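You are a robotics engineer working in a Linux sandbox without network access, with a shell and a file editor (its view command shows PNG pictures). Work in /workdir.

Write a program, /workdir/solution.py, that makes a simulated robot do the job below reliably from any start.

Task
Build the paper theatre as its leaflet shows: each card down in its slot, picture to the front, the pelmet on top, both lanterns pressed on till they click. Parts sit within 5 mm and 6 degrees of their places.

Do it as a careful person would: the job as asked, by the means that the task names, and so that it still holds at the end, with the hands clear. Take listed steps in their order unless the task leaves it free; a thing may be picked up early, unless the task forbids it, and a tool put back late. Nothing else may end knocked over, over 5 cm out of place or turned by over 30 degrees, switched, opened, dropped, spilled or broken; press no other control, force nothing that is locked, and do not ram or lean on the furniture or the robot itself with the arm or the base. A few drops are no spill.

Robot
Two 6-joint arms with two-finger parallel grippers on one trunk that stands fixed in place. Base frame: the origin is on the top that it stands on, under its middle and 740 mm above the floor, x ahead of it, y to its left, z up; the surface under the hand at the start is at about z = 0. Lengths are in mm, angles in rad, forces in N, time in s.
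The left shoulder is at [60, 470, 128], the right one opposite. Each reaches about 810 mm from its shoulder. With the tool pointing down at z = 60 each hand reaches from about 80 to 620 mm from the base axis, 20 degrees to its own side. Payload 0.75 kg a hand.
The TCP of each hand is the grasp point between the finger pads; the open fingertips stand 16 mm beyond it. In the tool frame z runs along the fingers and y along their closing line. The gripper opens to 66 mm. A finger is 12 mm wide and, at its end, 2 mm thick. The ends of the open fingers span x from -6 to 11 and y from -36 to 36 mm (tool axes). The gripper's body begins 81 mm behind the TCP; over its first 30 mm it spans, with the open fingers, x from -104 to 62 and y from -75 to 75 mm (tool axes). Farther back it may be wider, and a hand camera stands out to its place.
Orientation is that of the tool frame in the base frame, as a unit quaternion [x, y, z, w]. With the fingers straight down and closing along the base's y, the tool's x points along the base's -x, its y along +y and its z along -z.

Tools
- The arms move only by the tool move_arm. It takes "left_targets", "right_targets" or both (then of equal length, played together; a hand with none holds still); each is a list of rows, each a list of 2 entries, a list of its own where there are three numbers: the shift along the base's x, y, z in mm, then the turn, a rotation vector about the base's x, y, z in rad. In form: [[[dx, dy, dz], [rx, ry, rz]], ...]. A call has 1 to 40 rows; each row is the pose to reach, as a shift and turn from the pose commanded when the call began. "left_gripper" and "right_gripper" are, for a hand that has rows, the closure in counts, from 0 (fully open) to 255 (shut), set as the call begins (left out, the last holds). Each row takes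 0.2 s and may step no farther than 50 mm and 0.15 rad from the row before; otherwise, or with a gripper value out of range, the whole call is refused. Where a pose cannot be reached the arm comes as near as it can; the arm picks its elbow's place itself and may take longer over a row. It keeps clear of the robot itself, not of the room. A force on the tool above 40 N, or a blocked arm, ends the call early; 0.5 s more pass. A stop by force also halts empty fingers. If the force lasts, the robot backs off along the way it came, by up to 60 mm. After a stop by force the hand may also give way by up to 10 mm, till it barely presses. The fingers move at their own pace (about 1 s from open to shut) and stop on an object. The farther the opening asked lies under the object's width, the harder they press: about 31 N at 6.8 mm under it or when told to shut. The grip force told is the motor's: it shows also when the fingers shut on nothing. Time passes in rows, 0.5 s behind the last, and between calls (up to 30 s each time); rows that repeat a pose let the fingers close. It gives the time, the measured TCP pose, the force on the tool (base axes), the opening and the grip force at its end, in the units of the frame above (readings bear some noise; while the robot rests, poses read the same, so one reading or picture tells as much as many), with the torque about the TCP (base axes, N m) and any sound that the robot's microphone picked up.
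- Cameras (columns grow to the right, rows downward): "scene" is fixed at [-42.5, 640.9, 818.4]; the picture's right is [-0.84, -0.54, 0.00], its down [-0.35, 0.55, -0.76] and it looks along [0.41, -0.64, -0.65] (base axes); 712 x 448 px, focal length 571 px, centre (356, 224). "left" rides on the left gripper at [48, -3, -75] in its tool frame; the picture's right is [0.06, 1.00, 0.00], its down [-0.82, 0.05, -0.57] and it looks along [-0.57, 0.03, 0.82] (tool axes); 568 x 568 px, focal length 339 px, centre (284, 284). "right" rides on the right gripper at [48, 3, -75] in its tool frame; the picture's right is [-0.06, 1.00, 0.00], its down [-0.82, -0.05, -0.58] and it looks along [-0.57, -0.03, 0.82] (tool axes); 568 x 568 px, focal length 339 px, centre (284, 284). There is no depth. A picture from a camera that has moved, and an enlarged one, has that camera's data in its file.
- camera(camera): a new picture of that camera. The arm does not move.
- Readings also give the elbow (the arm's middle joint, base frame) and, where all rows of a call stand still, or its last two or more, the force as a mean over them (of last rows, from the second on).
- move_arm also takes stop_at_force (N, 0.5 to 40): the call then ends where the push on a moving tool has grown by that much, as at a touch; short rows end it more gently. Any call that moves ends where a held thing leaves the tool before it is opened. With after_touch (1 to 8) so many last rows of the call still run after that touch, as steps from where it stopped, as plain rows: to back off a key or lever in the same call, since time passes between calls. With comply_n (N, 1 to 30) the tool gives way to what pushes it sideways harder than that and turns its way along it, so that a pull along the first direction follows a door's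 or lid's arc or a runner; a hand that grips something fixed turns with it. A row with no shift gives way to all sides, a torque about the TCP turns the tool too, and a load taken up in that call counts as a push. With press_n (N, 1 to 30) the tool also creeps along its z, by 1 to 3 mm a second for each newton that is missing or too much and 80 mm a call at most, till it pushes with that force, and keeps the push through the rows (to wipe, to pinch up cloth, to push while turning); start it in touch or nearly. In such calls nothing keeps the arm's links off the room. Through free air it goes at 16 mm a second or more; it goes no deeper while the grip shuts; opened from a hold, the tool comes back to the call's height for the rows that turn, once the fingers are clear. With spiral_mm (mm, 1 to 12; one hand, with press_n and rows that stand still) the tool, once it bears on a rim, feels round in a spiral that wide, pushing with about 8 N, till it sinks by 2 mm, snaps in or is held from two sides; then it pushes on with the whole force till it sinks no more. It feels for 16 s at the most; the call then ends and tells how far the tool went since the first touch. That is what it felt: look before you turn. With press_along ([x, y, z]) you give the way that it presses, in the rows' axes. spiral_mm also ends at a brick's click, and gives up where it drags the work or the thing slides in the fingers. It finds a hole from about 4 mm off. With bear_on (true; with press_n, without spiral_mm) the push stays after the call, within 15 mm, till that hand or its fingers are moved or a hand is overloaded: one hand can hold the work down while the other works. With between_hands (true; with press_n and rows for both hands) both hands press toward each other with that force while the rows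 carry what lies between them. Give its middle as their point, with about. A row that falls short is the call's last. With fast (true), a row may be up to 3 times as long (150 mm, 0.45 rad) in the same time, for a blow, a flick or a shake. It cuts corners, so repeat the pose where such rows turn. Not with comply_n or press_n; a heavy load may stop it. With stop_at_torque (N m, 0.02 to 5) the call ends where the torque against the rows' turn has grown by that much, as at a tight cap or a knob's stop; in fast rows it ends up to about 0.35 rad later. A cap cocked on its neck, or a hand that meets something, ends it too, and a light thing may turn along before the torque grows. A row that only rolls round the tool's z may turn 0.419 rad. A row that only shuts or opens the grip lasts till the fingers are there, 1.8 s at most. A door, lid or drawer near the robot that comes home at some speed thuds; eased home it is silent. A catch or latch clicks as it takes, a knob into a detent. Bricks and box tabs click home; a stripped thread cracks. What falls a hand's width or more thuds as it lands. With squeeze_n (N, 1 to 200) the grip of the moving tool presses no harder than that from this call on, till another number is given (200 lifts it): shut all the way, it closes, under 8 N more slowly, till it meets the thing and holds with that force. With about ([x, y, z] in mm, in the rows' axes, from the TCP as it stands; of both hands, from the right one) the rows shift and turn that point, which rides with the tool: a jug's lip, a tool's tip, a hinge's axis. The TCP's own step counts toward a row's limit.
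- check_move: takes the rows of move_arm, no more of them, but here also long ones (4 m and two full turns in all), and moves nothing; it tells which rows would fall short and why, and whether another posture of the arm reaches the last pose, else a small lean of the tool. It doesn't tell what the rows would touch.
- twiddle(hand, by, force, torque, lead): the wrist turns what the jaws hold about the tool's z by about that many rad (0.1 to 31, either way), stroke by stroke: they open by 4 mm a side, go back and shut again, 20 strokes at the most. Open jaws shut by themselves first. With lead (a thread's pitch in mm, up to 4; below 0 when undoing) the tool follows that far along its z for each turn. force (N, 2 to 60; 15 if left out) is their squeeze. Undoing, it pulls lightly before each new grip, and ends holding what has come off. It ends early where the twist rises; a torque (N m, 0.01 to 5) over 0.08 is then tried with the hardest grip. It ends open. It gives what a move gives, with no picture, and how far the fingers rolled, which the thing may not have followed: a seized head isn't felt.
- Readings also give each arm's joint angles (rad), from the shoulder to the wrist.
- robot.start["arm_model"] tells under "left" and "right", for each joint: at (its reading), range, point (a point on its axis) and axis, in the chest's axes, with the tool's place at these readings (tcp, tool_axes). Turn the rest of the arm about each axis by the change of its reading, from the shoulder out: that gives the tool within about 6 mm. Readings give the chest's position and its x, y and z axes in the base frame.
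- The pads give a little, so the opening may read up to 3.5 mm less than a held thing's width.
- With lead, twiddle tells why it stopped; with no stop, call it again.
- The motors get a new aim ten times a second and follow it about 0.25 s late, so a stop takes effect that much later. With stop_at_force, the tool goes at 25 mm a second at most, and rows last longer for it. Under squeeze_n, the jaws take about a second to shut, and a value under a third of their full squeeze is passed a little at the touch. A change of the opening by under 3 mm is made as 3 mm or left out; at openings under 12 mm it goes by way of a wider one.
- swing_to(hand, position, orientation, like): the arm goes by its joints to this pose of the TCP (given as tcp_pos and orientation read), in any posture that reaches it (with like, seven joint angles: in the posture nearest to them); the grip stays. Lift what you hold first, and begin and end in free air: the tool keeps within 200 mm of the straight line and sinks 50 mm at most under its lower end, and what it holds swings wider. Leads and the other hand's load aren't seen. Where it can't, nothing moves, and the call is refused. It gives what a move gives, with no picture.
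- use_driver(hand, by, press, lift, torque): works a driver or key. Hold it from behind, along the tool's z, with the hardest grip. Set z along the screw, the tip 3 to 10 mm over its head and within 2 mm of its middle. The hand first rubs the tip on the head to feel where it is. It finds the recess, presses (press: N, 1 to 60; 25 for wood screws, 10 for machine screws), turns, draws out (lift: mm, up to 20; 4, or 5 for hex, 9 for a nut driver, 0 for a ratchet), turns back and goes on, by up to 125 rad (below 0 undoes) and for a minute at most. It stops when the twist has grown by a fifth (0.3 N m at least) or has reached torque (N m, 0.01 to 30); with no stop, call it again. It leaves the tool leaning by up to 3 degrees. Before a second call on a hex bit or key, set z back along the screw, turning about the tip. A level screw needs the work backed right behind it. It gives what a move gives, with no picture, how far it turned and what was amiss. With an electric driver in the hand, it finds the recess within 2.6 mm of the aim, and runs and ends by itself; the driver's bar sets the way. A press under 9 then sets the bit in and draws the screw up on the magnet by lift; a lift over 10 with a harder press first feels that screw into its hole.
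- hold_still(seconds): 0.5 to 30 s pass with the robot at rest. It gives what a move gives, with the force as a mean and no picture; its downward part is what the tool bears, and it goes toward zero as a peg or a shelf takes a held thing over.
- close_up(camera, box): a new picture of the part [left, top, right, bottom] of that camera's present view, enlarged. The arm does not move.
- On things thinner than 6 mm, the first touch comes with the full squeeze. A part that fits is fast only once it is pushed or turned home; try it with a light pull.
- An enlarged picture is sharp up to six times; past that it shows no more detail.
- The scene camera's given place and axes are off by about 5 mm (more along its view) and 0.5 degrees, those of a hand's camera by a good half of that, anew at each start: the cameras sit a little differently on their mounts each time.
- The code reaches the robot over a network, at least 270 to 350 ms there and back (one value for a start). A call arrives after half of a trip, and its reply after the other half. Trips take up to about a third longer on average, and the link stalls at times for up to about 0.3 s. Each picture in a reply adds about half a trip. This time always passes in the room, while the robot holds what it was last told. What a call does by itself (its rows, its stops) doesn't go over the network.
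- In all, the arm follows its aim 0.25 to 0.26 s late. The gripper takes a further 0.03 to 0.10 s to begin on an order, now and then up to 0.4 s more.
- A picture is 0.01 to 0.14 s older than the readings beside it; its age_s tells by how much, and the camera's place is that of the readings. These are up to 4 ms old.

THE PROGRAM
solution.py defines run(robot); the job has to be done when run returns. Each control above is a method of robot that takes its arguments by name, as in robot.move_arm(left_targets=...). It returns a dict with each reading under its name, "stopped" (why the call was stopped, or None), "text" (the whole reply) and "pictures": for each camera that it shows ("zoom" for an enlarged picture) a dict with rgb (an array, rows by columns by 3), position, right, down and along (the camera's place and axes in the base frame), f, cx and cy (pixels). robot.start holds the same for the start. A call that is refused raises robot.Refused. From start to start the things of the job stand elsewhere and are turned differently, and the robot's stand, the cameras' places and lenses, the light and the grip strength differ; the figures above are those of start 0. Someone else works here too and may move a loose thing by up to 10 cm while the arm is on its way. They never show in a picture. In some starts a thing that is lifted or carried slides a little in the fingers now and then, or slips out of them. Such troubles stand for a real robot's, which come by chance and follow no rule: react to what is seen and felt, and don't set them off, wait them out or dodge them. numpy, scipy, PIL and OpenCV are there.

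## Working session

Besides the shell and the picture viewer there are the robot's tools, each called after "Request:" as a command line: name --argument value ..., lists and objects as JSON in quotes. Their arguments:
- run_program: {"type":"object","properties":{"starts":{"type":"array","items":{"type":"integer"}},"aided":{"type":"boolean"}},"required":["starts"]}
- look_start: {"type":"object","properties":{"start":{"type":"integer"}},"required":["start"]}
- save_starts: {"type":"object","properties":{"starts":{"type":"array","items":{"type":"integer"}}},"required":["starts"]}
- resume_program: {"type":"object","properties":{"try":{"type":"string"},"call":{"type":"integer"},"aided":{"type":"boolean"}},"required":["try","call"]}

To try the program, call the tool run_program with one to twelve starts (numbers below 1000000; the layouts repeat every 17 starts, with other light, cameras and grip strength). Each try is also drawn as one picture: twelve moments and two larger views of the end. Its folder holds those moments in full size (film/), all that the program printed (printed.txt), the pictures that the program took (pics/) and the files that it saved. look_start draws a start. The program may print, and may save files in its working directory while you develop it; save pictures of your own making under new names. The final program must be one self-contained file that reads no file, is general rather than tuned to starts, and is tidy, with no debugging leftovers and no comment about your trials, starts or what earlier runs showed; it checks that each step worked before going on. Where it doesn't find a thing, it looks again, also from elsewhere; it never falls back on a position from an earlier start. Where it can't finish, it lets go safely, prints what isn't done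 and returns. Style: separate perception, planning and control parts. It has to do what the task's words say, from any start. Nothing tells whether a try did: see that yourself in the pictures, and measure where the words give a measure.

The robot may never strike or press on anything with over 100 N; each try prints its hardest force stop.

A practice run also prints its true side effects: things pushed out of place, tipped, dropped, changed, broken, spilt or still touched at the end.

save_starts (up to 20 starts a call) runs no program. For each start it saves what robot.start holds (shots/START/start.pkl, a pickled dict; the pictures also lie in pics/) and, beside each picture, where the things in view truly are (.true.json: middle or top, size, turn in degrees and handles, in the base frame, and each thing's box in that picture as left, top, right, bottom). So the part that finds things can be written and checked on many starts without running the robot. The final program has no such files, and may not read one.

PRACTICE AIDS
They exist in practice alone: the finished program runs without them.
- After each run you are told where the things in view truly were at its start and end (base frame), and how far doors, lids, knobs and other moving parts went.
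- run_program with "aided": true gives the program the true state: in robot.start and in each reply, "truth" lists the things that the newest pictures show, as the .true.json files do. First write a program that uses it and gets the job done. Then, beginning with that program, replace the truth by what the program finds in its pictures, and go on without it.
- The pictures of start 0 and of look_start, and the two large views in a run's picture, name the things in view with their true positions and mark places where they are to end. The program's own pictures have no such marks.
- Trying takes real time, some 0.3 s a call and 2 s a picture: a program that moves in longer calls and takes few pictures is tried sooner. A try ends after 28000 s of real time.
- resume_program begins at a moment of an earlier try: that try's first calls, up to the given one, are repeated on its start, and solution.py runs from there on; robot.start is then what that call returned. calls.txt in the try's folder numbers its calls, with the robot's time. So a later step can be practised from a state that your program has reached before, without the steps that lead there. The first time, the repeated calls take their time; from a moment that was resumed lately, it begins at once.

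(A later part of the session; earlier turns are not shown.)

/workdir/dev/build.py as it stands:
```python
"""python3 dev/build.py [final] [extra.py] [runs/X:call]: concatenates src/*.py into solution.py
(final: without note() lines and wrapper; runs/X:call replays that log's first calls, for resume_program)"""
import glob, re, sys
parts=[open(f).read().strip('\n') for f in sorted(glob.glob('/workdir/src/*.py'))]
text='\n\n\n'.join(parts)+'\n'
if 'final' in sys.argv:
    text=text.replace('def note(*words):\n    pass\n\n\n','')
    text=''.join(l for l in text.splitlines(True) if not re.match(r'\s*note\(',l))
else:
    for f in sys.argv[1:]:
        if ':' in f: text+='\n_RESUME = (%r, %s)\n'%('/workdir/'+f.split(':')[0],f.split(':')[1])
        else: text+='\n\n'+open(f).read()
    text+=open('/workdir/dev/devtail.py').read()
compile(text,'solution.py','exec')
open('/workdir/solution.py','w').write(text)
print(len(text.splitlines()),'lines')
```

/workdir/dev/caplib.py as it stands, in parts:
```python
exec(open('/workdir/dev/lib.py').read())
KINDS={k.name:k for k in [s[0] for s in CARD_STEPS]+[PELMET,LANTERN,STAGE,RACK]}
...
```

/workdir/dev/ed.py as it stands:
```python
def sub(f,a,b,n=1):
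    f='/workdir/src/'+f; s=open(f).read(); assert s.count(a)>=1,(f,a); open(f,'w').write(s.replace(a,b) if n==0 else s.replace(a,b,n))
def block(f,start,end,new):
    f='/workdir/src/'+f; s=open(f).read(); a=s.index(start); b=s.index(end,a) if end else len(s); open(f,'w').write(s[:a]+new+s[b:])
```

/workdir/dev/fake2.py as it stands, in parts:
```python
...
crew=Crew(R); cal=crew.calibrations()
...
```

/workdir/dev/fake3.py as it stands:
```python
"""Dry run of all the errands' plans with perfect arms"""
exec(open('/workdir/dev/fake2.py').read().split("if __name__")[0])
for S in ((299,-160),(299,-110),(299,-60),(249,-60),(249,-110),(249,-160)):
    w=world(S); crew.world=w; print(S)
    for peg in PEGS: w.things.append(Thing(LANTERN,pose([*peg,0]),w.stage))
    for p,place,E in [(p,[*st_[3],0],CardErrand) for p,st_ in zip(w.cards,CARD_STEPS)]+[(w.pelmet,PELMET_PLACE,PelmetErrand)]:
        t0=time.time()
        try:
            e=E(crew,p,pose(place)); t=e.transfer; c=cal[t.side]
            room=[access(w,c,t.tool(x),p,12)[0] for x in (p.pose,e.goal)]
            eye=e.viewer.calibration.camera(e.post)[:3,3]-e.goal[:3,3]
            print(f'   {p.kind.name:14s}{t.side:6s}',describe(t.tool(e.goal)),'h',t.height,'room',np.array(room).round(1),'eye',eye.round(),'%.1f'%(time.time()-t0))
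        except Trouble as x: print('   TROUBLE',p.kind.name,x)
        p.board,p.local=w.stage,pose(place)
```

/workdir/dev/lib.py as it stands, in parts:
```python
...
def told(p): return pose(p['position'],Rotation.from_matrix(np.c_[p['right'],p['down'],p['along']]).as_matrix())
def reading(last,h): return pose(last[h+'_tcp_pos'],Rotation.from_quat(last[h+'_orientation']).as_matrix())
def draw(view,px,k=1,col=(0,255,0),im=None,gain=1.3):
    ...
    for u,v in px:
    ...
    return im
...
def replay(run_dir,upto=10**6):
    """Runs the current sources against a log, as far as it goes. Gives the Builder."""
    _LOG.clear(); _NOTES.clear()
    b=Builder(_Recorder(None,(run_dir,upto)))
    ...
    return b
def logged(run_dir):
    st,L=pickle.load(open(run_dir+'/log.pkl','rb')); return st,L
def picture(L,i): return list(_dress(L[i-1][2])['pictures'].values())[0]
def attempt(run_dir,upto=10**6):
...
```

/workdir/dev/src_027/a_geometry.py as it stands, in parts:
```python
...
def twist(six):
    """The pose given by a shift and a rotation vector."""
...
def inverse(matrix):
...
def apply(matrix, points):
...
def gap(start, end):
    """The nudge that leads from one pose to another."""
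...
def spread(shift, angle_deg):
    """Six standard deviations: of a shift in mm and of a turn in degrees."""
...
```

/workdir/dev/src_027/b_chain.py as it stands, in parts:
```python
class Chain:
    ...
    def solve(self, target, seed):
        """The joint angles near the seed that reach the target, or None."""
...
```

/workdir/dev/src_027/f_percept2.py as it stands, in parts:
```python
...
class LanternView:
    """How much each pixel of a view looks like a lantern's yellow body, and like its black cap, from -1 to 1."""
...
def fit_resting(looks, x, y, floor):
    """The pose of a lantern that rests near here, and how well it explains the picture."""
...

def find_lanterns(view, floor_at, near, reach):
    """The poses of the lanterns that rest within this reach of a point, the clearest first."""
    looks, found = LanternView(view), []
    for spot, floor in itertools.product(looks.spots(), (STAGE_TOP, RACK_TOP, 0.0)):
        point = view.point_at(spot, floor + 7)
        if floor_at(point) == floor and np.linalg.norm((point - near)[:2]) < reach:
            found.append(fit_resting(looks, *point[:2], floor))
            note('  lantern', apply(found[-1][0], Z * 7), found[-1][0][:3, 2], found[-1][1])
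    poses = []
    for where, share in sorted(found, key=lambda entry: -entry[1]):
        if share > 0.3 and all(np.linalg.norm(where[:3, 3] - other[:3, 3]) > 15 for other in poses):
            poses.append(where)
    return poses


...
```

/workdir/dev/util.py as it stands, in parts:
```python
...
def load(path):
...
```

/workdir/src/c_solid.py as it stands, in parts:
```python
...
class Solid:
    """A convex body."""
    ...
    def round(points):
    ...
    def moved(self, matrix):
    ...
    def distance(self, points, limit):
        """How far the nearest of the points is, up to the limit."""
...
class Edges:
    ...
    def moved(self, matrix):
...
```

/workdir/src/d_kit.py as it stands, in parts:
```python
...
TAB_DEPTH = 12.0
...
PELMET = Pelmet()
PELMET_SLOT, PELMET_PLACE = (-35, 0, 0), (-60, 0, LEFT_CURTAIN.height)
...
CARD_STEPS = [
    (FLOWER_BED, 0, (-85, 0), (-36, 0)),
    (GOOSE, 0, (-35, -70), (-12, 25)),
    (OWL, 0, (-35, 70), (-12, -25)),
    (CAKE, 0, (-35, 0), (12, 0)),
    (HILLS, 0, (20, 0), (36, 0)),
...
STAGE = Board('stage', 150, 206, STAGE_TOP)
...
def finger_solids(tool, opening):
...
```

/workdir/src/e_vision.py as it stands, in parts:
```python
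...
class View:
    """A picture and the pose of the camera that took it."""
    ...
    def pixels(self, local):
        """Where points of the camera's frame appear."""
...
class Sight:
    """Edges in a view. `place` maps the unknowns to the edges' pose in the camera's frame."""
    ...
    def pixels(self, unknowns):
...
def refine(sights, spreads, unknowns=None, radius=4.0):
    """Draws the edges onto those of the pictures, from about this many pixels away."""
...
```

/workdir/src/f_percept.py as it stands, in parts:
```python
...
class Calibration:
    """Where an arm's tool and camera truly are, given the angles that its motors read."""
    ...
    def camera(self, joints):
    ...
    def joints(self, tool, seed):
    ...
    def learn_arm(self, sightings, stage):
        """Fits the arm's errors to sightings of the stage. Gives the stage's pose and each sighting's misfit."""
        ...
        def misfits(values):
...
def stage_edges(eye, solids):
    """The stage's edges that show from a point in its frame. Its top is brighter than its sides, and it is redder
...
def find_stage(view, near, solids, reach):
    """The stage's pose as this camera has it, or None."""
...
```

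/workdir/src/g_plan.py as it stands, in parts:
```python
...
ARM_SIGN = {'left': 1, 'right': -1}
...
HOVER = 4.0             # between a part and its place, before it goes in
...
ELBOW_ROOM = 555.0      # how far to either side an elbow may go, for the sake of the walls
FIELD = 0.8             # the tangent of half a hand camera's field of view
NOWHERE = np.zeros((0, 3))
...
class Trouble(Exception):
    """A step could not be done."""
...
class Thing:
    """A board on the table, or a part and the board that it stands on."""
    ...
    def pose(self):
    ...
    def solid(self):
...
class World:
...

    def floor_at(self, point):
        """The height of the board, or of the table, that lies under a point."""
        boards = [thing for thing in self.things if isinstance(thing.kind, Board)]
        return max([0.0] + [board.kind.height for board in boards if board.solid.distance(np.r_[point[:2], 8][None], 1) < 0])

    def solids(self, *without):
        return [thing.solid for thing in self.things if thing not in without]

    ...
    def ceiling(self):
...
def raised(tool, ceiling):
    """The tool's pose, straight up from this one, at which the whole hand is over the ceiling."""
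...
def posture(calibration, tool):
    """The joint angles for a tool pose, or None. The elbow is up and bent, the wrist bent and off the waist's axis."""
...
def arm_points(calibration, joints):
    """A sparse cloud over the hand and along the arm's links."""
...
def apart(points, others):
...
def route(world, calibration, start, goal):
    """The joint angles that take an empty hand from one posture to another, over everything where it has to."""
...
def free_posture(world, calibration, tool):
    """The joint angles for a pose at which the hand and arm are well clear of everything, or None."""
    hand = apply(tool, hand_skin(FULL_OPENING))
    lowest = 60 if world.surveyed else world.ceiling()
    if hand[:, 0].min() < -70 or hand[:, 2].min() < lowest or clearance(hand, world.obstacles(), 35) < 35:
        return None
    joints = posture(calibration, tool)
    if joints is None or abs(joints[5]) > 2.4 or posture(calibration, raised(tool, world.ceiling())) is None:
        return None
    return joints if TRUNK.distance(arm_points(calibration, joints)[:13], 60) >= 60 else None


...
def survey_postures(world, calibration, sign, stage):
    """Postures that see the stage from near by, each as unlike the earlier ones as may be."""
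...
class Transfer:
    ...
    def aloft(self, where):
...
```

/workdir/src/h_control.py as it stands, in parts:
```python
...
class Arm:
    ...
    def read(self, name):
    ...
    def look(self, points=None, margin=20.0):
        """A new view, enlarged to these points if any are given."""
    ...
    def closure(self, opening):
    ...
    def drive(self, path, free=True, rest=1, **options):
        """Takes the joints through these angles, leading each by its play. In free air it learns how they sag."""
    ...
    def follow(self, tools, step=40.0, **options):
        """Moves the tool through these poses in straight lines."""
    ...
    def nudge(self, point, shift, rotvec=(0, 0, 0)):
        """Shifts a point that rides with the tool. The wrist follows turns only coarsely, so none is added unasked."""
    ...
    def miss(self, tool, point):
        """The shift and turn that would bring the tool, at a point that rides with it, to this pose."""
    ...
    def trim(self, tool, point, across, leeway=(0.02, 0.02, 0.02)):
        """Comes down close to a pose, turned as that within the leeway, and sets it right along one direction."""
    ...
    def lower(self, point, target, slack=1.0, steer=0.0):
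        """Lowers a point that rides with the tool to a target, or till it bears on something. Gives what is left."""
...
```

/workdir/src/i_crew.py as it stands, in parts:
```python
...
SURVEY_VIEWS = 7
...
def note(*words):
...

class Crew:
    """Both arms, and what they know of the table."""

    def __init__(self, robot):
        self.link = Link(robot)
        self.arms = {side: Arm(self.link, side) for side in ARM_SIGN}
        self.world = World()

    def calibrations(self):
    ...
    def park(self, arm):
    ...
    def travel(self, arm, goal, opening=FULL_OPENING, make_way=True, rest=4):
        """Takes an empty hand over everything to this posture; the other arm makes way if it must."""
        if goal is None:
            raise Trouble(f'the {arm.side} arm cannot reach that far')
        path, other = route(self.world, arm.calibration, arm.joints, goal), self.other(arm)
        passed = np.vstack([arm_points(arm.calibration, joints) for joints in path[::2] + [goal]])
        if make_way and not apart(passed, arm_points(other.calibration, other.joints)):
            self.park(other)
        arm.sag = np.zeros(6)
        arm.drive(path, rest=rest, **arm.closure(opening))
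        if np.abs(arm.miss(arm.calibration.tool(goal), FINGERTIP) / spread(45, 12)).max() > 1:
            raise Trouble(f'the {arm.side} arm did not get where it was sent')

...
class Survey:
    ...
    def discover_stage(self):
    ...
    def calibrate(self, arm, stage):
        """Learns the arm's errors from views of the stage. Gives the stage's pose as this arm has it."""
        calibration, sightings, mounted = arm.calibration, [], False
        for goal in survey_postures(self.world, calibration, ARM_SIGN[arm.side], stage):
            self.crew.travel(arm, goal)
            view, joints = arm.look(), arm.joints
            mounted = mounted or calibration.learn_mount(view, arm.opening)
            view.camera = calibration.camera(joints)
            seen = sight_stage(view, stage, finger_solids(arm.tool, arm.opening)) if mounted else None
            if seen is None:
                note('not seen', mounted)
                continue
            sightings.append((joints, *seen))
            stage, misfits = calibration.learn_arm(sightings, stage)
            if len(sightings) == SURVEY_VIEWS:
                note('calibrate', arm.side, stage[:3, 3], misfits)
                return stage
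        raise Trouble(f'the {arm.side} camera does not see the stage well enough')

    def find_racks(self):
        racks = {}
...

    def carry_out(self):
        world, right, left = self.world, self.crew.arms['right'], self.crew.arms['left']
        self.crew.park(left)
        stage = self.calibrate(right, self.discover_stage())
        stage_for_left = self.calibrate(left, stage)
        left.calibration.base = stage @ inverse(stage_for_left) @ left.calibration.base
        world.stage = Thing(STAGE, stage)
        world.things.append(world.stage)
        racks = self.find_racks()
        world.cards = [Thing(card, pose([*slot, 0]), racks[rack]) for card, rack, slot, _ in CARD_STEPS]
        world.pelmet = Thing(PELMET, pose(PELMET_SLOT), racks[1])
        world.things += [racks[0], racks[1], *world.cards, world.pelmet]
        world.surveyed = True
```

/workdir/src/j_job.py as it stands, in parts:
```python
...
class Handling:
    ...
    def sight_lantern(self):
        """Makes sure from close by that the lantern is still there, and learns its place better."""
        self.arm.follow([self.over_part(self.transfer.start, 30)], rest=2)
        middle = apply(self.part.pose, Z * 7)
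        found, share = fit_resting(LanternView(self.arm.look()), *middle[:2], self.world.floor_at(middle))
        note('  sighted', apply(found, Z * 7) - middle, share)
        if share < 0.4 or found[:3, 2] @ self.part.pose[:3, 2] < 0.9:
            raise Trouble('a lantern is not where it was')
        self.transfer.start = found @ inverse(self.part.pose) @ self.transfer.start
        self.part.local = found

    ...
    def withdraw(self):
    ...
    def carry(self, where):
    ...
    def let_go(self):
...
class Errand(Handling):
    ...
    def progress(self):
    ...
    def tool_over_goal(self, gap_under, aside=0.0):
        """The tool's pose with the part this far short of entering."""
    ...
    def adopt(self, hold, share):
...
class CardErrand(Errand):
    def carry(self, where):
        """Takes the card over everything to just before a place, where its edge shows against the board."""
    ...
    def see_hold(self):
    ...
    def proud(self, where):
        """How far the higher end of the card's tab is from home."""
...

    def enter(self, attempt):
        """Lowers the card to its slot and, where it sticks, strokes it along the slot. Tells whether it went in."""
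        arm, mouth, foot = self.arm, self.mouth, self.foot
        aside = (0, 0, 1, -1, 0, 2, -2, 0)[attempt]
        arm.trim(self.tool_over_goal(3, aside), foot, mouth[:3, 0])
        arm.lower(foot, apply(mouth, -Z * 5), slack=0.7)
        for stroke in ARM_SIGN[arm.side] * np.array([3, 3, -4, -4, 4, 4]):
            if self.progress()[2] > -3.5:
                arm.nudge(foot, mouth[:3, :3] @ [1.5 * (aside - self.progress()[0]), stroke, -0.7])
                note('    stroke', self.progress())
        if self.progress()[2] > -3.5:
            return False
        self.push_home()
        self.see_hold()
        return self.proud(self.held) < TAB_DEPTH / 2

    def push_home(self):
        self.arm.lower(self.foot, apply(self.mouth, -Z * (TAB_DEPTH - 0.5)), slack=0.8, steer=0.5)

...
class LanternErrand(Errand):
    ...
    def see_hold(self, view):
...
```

```bash
cd /workdir && cat > /tmp/a.py <<'E'
exec(open('/workdir/dev/lib.py').read())
old=Calibration.learn_arm
S={}
def spy(self,sightings,stage):
    if len(sightings)==7: S[len(S)]=(self,list(sightings),stage,len(_LOG))
    return old(self,sightings,stage)
Calibration.learn_arm=spy
for s in (0,5,6):
    S.clear(); b=replay(f'runs/028_start{s}',35); st,L=logged(f'runs/028_start{s}')
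    for k,(cal,sg,stage,n) in S.items():
        side=('right','left')[k]; arm=b.crew.arms[side]
        mount0=inverse(reading(st,side))@told(st['pictures'][side])
        pics=[e[2]['pictures'][side] for e in L[:n] if e[0]=='camera' and e[1]['camera']==side][-7:]
        pj=[cal.chain.solve(told(p)@inverse(mount0),j) for p,(j,_,_) in zip(pics,sg)]
        for name,js in (('read',[x[0] for x in sg]),('pict',pj)):
            c=Calibration(cal.chain,cal.mount); board,m=old(c,[(j,x[1],x[2]) for j,x in zip(js,sg)],stage)
            res=np.array([gap(board@x[1],c.camera(j)) for j,x in zip(js,sg)])*[1,1,1,57,57,57]
            print(s,side,name,m,'rms',np.sqrt((res**2).mean(0)))
        print('    doubt',np.sqrt(np.mean([np.diag(x[2]) for x in sg],0))*[1,1,1,57,57,57], 'mount',gap(mount0,cal.mount)*[1,1,1,57,57,57])
E
python3 /tmp/a.py
```

```text
Stopped: the robot refused a call: . Not done: lantern, lantern, flower bed, goose, owl, cake, hills, fir tree, fir tree, blossom tree, blossom tree, night sky, left curtain, right curtain, pelmet.
0 right read [5.44 4.13 2.91 2.15 2.55 3.33 4.58] rms [0.72 0.34 0.51 0.05 0.17 0.06]
0 right pict [4.56 3.23 2.01 1.79 1.78 2.18 4.78] rms [0.68 0.26 0.41 0.05 0.16 0.03]
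    doubt [1.03 1.03 0.67 0.15 0.15 0.13] mount [-2.2   1.72 -0.73 -0.02  0.01  0.16]
0 left read [ 9.28  5.06  4.95  7.08  6.32 10.29  4.74] rms [1.74 1.14 1.35 0.18 0.33 0.12]
0 left pict [8.55 4.68 4.89 7.1  5.52 9.95 4.1 ] rms [1.68 1.16 1.36 0.18 0.35 0.14]
    doubt [1.25 1.13 0.79 0.16 0.17 0.16] mount [-2.18  0.31  1.19 -0.04  0.   -0.32]
Stopped: the robot refused a call: . Not done: lantern, lantern, flower bed, goose, owl, cake, hills, fir tree, fir tree, blossom tree, blossom tree, night sky, left curtain, right curtain, pelmet.
5 right read [4.32 2.18 6.13 3.16 1.54 3.26 2.75] rms [0.17 0.44 0.6  0.08 0.07 0.05]
5 right pict [3.25 2.05 4.82 1.82 1.36 2.92 2.72] rms [0.19 0.42 0.51 0.09 0.05 0.03]
    doubt [0.96 0.96 0.42 0.16 0.16 0.12] mount [ 0.67 -0.25 -0.75  0.44 -0.07  0.1 ]
5 left read [6.88 5.15 6.58 5.99 5.17 3.69 6.27] rms [1.41 1.06 1.2  0.21 0.31 0.09]
5 left pict [5.51 5.12 5.76 5.35 6.05 2.72 5.74] rms [1.42 0.98 1.15 0.2  0.28 0.09]
    doubt [1.27 1.22 0.66 0.19 0.2  0.13] mount [ 1.14 -1.05 -1.56 -0.41  0.27 -0.08]
Stopped: the robot refused a call: . Not done: lantern, lantern, flower bed, goose, owl, cake, hills, fir tree, fir tree, blossom tree, blossom tree, night sky, left curtain, right curtain, pelmet.
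6 right read [3.21 4.33 2.86 2.8  3.21 3.44 3.36] rms [0.55 0.44 0.34 0.06 0.1  0.06]
6 right pict [1.81 2.75 2.02 1.21 1.95 3.49 2.63] rms [0.49 0.44 0.17 0.08 0.11 0.03]
    doubt [1.09 1.02 0.54 0.17 0.17 0.12] mount [ 0.96  1.8   0.96  0.16 -0.01  0.09]
6 left read [7.97 6.38 6.19 5.46 4.2  4.43 1.34] rms [1.04 0.87 1.24 0.16 0.27 0.1 ]
6 left pict [7.46 6.42 6.2  4.96 3.79 3.63 3.4 ] rms [0.97 0.86 1.06 0.16 0.25 0.1 ]
    doubt [1.03 1.04 0.55 0.16 0.16 0.14] mount [-1.39 -1.05  1.78  0.1  -0.05 -0.22]
```

```bash
cd /workdir && cat > /tmp/a.py <<'E'
exec(open('/workdir/dev/lib.py').read())
old=sight_stage; V=[]
def sight_stage(view,stage,solids):
    r=old(view,stage,solids)
    if r is not None: V.append((view,view.camera.copy(),stage,solids,r))
    return r
oldl=Calibration.learn_arm; S={}
def spy(self,sightings,stage):
    if len(sightings)==7: S[len(S)]=(self,list(sightings),stage)
    return oldl(self,sightings,stage)
Calibration.learn_arm=spy
ALL={}
for s in (0,2,4,5,6):
    S.clear(); V.clear(); b=replay(f'runs/028_start{s}',35)
    ALL[s]=[(S[k][0].chain,S[k][0].mount,S[k][2],[(j[0],v[0].rgb.astype(np.uint8),v[0].focal,v[0].centre,v[1],v[2],[(x.planes,x.corners) for x in v[3]],v[4]) for j,v in zip(S[k][1],V[7*k:7*k+7])]) for k in (0,1)]
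pickle.dump(ALL,open('/tmp/sv.pkl','wb'))
E
python3 /tmp/a.py >/dev/null; cat > /tmp/b.py <<'E'
exec(open('/workdir/dev/lib.py').read())
ALL=pickle.load(open('/tmp/sv.pkl','rb')); ims=[]
for s,arms in ALL.items():
    for k,(chain,mount,stage,views) in enumerate(arms):
        A,B=[],[]
        for j,rgb,f,c,cam,stg,sol,(rel,doubt) in views:
            A.append((j,rel,doubt)); v=View(dict(rgb=rgb,f=f,cx=c[0],cy=c[1]),rel)
            e=stage_edges(rel[:3,3],[Solid(*x).moved(rel@inverse(cam)) for x in sol])
            si=Sight(v,e,lambda err,rel=rel: inverse(rel@twist(err))); fit=refine([si],spread(12,4),radius=2.5)
            B.append((j,rel@twist(fit.unknowns),fit.doubt))
            if s==0 and k==1:
                px=si.pixels(fit.unknowns); lo=px.min(0)-15; sz=int(np.ptp(px,axis=0).max()+30)
                im=draw(v,px,k=3); im=cv2.getRectSubPix(im,(sz*3,sz*3),tuple((lo+sz/2)*3)); ims.append(cv2.resize(im,(520,520),interpolation=cv2.INTER_AREA)[::-1,::-1])
        for name,sg in (('slots',A),('all  ',B)):
            c=Calibration(chain,mount); board,m=c.learn_arm(sg,stage)
            res=np.array([gap(board@x[1],c.camera(x[0])) for x in sg])*[1,1,1,57,57,57]
            print(s,k,name,m.round(1),'rms',np.sqrt((res**2).mean(0)))
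ims+=[ims[0]*0]*2
cv2.imwrite('view/a.png',np.vstack([np.hstack(ims[i:i+3]) for i in (0,3)]))
E
python3 /tmp/b.py
```

```text
0 0 slots [5.4 4.1 2.9 2.2 2.6 3.3 4.6] rms [0.72 0.34 0.51 0.05 0.17 0.06]
0 0 all   [3.3 8.5 5.6 2.6 2.8 3.9 2.7] rms [0.37 0.38 0.87 0.06 0.1  0.04]
0 1 slots [ 9.3  5.1  5.   7.1  6.3 10.3  4.7] rms [1.74 1.14 1.35 0.18 0.33 0.12]
0 1 all   [5.2 5.4 2.7 4.4 3.9 6.2 3.4] rms [0.42 0.37 0.68 0.08 0.07 0.08]
2 0 slots [1.2 3.3 4.3 2.5 3.3 2.7 2.9] rms [0.3  0.3  0.61 0.09 0.06 0.02]
2 0 all   [2.  6.  4.  3.  3.  4.4 4.6] rms [0.33 0.27 0.53 0.1  0.11 0.04]
2 1 slots [2.8 6.6 7.3 2.5 2.2 6.  8. ] rms [1.03 1.08 0.86 0.19 0.21 0.14]
2 1 all   [3.4 5.  8.5 2.9 4.7 4.7 7.8] rms [0.79 0.9  0.6  0.18 0.16 0.13]
4 0 slots [4.6 6.6 4.3 4.6 5.6 3.6 3.4] rms [0.84 0.41 0.67 0.11 0.16 0.09]
4 0 all   [3.7 6.7 7.5 7.7 6.  5.5 5.3] rms [0.42 0.79 0.9  0.17 0.13 0.07]
4 1 slots [3.  6.  5.7 4.  3.7 3.8 5.5] rms [0.89 0.78 0.71 0.16 0.17 0.09]
4 1 all   [3.6 7.2 7.6 1.6 5.6 4.7 6. ] rms [0.85 0.76 0.59 0.14 0.12 0.1 ]
5 0 slots [4.3 2.2 6.1 3.2 1.5 3.3 2.8] rms [0.17 0.44 0.6  0.08 0.07 0.05]
5 0 all   [7.8 2.1 8.3 4.3 2.5 5.6 4.8] rms [0.26 0.58 0.81 0.12 0.12 0.07]
5 1 slots [6.9 5.2 6.6 6.  5.2 3.7 6.3] rms [1.41 1.06 1.2  0.21 0.31 0.09]
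5 1 all   [6.9 6.3 6.2 6.  3.8 3.5 6.4] rms [0.99 0.44 0.97 0.14 0.23 0.07]
6 0 slots [3.2 4.3 2.9 2.8 3.2 3.4 3.4] rms [0.55 0.44 0.34 0.06 0.1  0.06]
6 0 all   [3.6 8.3 4.1 3.6 8.2 6.6 5.2] rms [0.72 0.72 1.03 0.13 0.19 0.08]
6 1 slots [8.  6.4 6.2 5.5 4.2 4.4 1.3] rms [1.04 0.87 1.24 0.16 0.27 0.1 ]
6 1 all   [6.7 5.9 4.3 3.4 5.8 3.5 3.8] rms [0.53 0.63 0.47 0.11 0.11 0.09]
```

View /workdir/view/a.png

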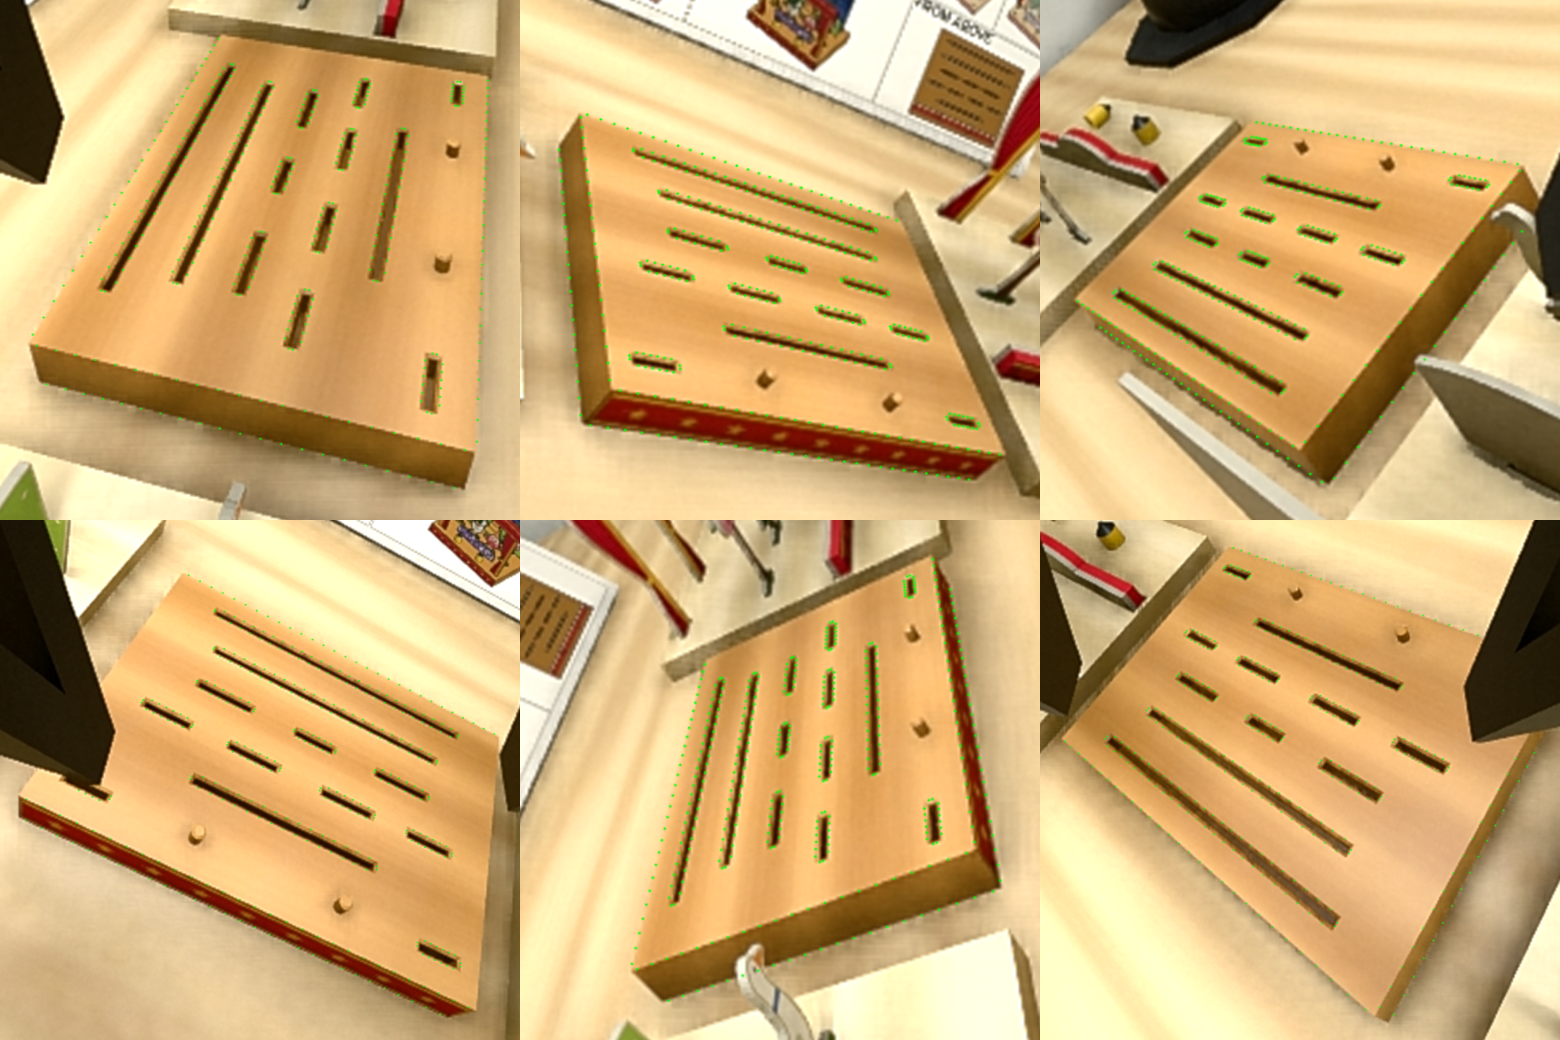

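```bash
cd /workdir && cat > /tmp/e.py <<'E'
exec(open('dev/ed.py').read())
# ---- stretched arms
sub('g_plan.py',"FIELD = 0.8 ","STRETCHED = 0.7         # an elbow's angle under which friction alone reads as nearly a force that stops the arm\nFIELD = 0.8 ")
sub('g_plan.py',"    if joints is None or abs(joints[5]) > 2.4 or posture(calibration, raised(tool, world.ceiling())) is None:\n        return None\n",
"    if joints is None or joints[2] < STRETCHED or abs(joints[5]) > 2.4:\n        return None\n    if posture(calibration, raised(tool, world.ceiling())) is None:\n        return None\n")
block('i_crew.py',"        path, other = route(self.world","        if np.abs(arm.miss(",'''        for tries_left in (2, 1, 0):
            path, other = route(self.world, arm.calibration, arm.joints, goal), self.other(arm)
            passed = np.vstack([arm_points(arm.calibration, joints) for joints in path[::2] + [goal]])
            if make_way and not apart(passed, arm_points(other.calibration, other.joints)):
                self.park(other)
            arm.sag = np.zeros(6)
            try:
                arm.drive(path, rest=rest, **arm.closure(opening))
                break
            except Trouble:
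                if not tries_left or arm.joints[2] > STRETCHED + 0.25:
                    raise
''')
# ---- floors
block('g_plan.py',"    def floor_at(self, point):","    def solids(self",'''    def floors_at(self, point):
        """The heights of what a lantern with its middle here may rest on: a board, the table or, at an edge, either."""
        boards = [thing for thing in self.things if isinstance(thing.kind, Board)]
        outside = [(board.kind.height, board.solid.distance(np.r_[point[:2], 8][None], 10)) for board in boards]
        return {height for height, by in outside if by < 6} | ({0.0} if all(by > 2 for _, by in outside) else set())

''')
sub('f_percept2.py',"def find_lanterns(view, floor_at,","def find_lanterns(view, floors_at,")
sub('f_percept2.py',"if floor_at(point) == floor and","if floor in floors_at(point) and")
sub('k_build.py',"world.floor_at","world.floors_at")
sub('j_job.py',"""        middle = apply(self.part.pose, Z * 7)
        found, share = fit_resting(LanternView(self.arm.look()), *middle[:2], self.world.floor_at(middle))
""","""        middle, looks = apply(self.part.pose, Z * 7), LanternView(self.arm.look())
        found, share = max((fit_resting(looks, *middle[:2], floor) for floor in self.world.floors_at(middle)),
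                           key=lambda fit: fit[1])
""")
# ---- survey
block('i_crew.py',"            stage, misfits = calibration.learn_arm","        raise Trouble(f'the {arm.side} camera",'''            stage, misfits = calibration.learn_arm(sightings, stage)
            if misfits.max() > 25:
                raise Trouble('the stage has been moved')
            if len(sightings) == SURVEY_VIEWS:
                note('calibrate', arm.side, stage[:3, 3], misfits)
                return stage
''')
block('i_crew.py',"    def carry_out(self):",None,'''    def calibrate_arms(self):
        """Calibrates both arms by the stage, which must stand still meanwhile. Gives its pose."""
        right, left = self.crew.arms['right'], self.crew.arms['left']
        for arm in (right, left):
            arm.calibration.adopt(np.zeros(18))
        self.crew.park(left)
        stage = self.calibrate(right, self.discover_stage())
        last_post = right.joints
        stage_for_left = self.calibrate(left, stage)
        left.calibration.base = stage @ inverse(stage_for_left) @ left.calibration.base
        self.crew.travel(right, last_post)
        if find_stage(right.look(), stage, finger_solids(right.tool, right.opening), 4) is None:
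            raise Trouble('the stage has been moved')
        return stage

    def carry_out(self):
        world = self.world
        world.stage = Thing(STAGE, persist(self.calibrate_arms))
        world.things.append(world.stage)
        racks = persist(self.find_racks)
        world.cards = [Thing(card, pose([*slot, 0]), racks[rack]) for card, rack, slot, _ in CARD_STEPS]
        world.pelmet = Thing(PELMET, pose(PELMET_SLOT), racks[1])
        world.things += [racks[0], racks[1], *world.cards, world.pelmet]
        world.surveyed = True
''')
sub('i_crew.py',"class Crew:",'''def persist(action, tries=3):
    """Does something again if it runs into trouble."""
    for _ in range(tries - 1):
        try:
            return action()
        except Trouble as trouble:
            note('AGAIN', trouble)
    return action()


class Crew:''')
sub('i_crew.py',"""            if seen is None:
                note('not seen', mounted)
                continue
""","""            if seen is None:
                note('not seen', mounted)
                if next(misses) > 4:
                    break
                continue
""")
sub('i_crew.py',"calibration, sightings, mounted = arm.calibration, [], False","calibration, sightings, mounted, misses = arm.calibration, [], False, itertools.count()")
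# ---- putting a card back
block('j_job.py',"    def enter(self, attempt):\n        \"\"\"Lowers the card","    def push_home(self):",'''    def work_in(self, attempt):
        """Lowers the card to its slot and, where it sticks, strokes it along the slot. Tells whether it went down."""
        arm, mouth, foot = self.arm, self.mouth, self.foot
        aside = (0, 0, 1, -1, 0, 2, -2, 0)[attempt]
        arm.trim(self.tool_over_goal(3, aside), foot, mouth[:3, 0])
        arm.lower(foot, apply(mouth, -Z * 5), slack=0.7)
        for stroke in ARM_SIGN[arm.side] * np.array([3, 3, -4, -4, 4, 4]):
            if self.progress()[2] > -3.5:
                arm.nudge(foot, mouth[:3, :3] @ [1.5 * (aside - self.progress()[0]), stroke, -0.7])
                note('    stroke', self.progress())
        if self.progress()[2] > -3.5:
            return False
        self.push_home()
        return True

    def enter(self, attempt):
        """Tells whether the card was got into its slot."""
        if not self.work_in(attempt):
            return False
        self.see_hold()
        return self.proud(self.held) < TAB_DEPTH / 2

    def set_down(self, where):
        """Puts the card into this other slot."""
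        self.place = inverse(self.stage) @ where
        self.carry(where)
        self.arm.follow([self.transfer.aloft(where), self.tool_over_goal(HOVER + 16)], step=15)
        for attempt in range(CardErrand.attempts):
            if self.work_in(attempt):
                break
            self.withdraw()
        self.let_go()

''')
E
python3 /tmp/e.py && cat > /tmp/a.py <<'E'
exec(open('/workdir/dev/fake2.py').read().split("if __name__")[0])
for S in ((299,-160),(299,-110),(299,-60),(249,-60),(249,-110),(249,-160),(350,-160),(200,-60)):
    w=World()
    for side in ('left','right'):
        P=list(survey_postures(w,cal[side],ARM_SIGN[side],pose([*S,22]))); print(S,side,len(P),np.std(P[:7],0))
E
python3 /tmp/a.py; python3 dev/fake3.py | cut -c1-150 | grep -E "^\(|TROUBLE|pelmet|right curtain|flower"
```

```text
(299, -160) left 31 [0.23 0.31 0.48 0.24 0.31 1.23]
(299, -160) right 53 [0.55 0.35 0.33 0.32 0.27 1.17]
(299, -110) left 41 [0.42 0.33 0.42 0.44 0.3  1.34]
(299, -110) right 58 [0.63 0.38 0.35 0.34 0.28 1.21]
(299, -60) left 46 [0.34 0.34 0.43 0.34 0.32 1.18]
(299, -60) right 61 [0.53 0.45 0.44 0.35 0.34 1.21]
(249, -60) left 43 [0.4  0.31 0.43 0.36 0.28 1.27]
(249, -60) right 54 [0.59 0.4  0.4  0.41 0.34 1.27]
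(249, -110) left 35 [0.46 0.27 0.33 0.47 0.25 1.28]
(249, -110) right 54 [0.78 0.31 0.26 0.45 0.32 1.44]
(249, -160) left 31 [0.24 0.39 0.53 0.31 0.36 0.93]
(249, -160) right 46 [0.58 0.25 0.15 0.32 0.1  1.24]
(350, -160) left 30 [0.3  0.32 0.46 0.36 0.3  1.23]
(350, -160) right 55 [0.52 0.39 0.34 0.3  0.22 1.21]
(200, -60) left 44 [0.45 0.35 0.48 0.39 0.26 1.25]
(200, -60) right 47 [0.67 0.34 0.34 0.37 0.3  1.32]
(299, -160)
   flower bed    right  tilt  16 h 77.0 room [4.7 5.4] eye [-235.  346.  194.] 1.3
   right curtain right  tilt   0 h 178.0 room [11.8 11.9] eye [-119.  330.  216.] 1.3
   pelmet        right  tilt   0 h 178.0 room [ 7.8 11.9] eye [-96. 255.  89.] 0.2
(299, -110)
   flower bed    left   tilt  24 h 77.0 room [4.8 3.6] eye [-198. -104.  116.] 0.7
   right curtain right  tilt   0 h 178.0 room [11.8 11.9] eye [-235.  354.  246.] 1.1
   pelmet        right  tilt   0 h 178.0 room [ 7.8 11.9] eye [-96. 255.  89.] 0.2
(299, -60)
   flower bed    left   tilt  16 h 77.0 room [5.5 4.9] eye [-221. -117.  193.] 0.8
   right curtain right  tilt   0 h 178.0 room [11.8 11.9] eye [-173.  262.  284.] 1.0
   pelmet        right  tilt   0 h 178.0 room [ 7.8 11.9] eye [-96. 255.  89.] 0.2
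(249, -60)
   flower bed    left   tilt  16 h 77.0 room [5.5 5.5] eye [-167. -149.  116.] 0.7
   right curtain right  tilt   0 h 178.0 room [11.8 11.9] eye [-210.  317.  329.] 0.8
   pelmet        right  tilt   0 h 178.0 room [ 7.8 11.9] eye [-96. 255.  89.] 0.2
(249, -110)
   flower bed    left   tilt  24 h 77.0 room [4.8 4.3] eye [-242.  -60.  301.] 0.8
   right curtain right  tilt   0 h 178.0 room [11.8 11.9] eye [-119.  330.  216.] 1.0
   pelmet        right  tilt   0 h 178.0 room [ 7.8 11.9] eye [-96. 255.  89.] 0.2
(249, -160)
   flower bed    right  tilt  16 h 77.0 room [5.2 5.5] eye [-235.  346.  194.] 1.1
   right curtain right  tilt   0 h 178.0 room [11.8 11.9] eye [-104.  291.  411.] 1.1
   pelmet        right  tilt   0 h 178.0 room [ 7.8 11.9] eye [-96. 255.  89.] 0.2
```

```bash
cd /workdir && python3 dev/build.py && python3 dev/undefined.py | head -30; cp -r src dev/src_029; wc -l src/*.py solution.py; ls runs | tail -3
```

```text
2217 lines
unused local eye in seen_from
unused local margin in seen_from
unused local x in on_face
unused local eye in edges_from
unused local x in slot_rim
unused local y in slot_rim
unused local half in slot_rim
unused local opening in finger_edges
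unused local tool in finger_solids
unused local opening in finger_solids
unused local values in misses
unused local yaw_deg in planar_guesses
unused local heights in planar_guesses
unused local point in floors_at
unused local without in solids
unused local skin in swept
unused local step in swept
unused local ceiling in route
unused local merit in vantages
unused local room in clearings
unused local others in clearings
unused local self in rows_between
unused local origin in send
unused local at in nudge
unused local words in note
unused local view in find_racks
unused local taken in spot_lantern
unused local self in attempt
undefined _after in run
longest line 142 17 over 120
    11 src/0_head.py
    56 src/a_geometry.py
    41 src/b_chain.py
    79 src/c_solid.py
   205 src/d_kit.py
   163 src/e_vision.py
   204 src/f_percept.py
   106 src/f_percept2.py
   313 src/g_plan.py
   189 src/h_control.py
   170 src/i_crew.py
   471 src/j_job.py
   108 src/k_build.py
  2217 solution.py
  4333 total
028_start4
028_start5
028_start6
```

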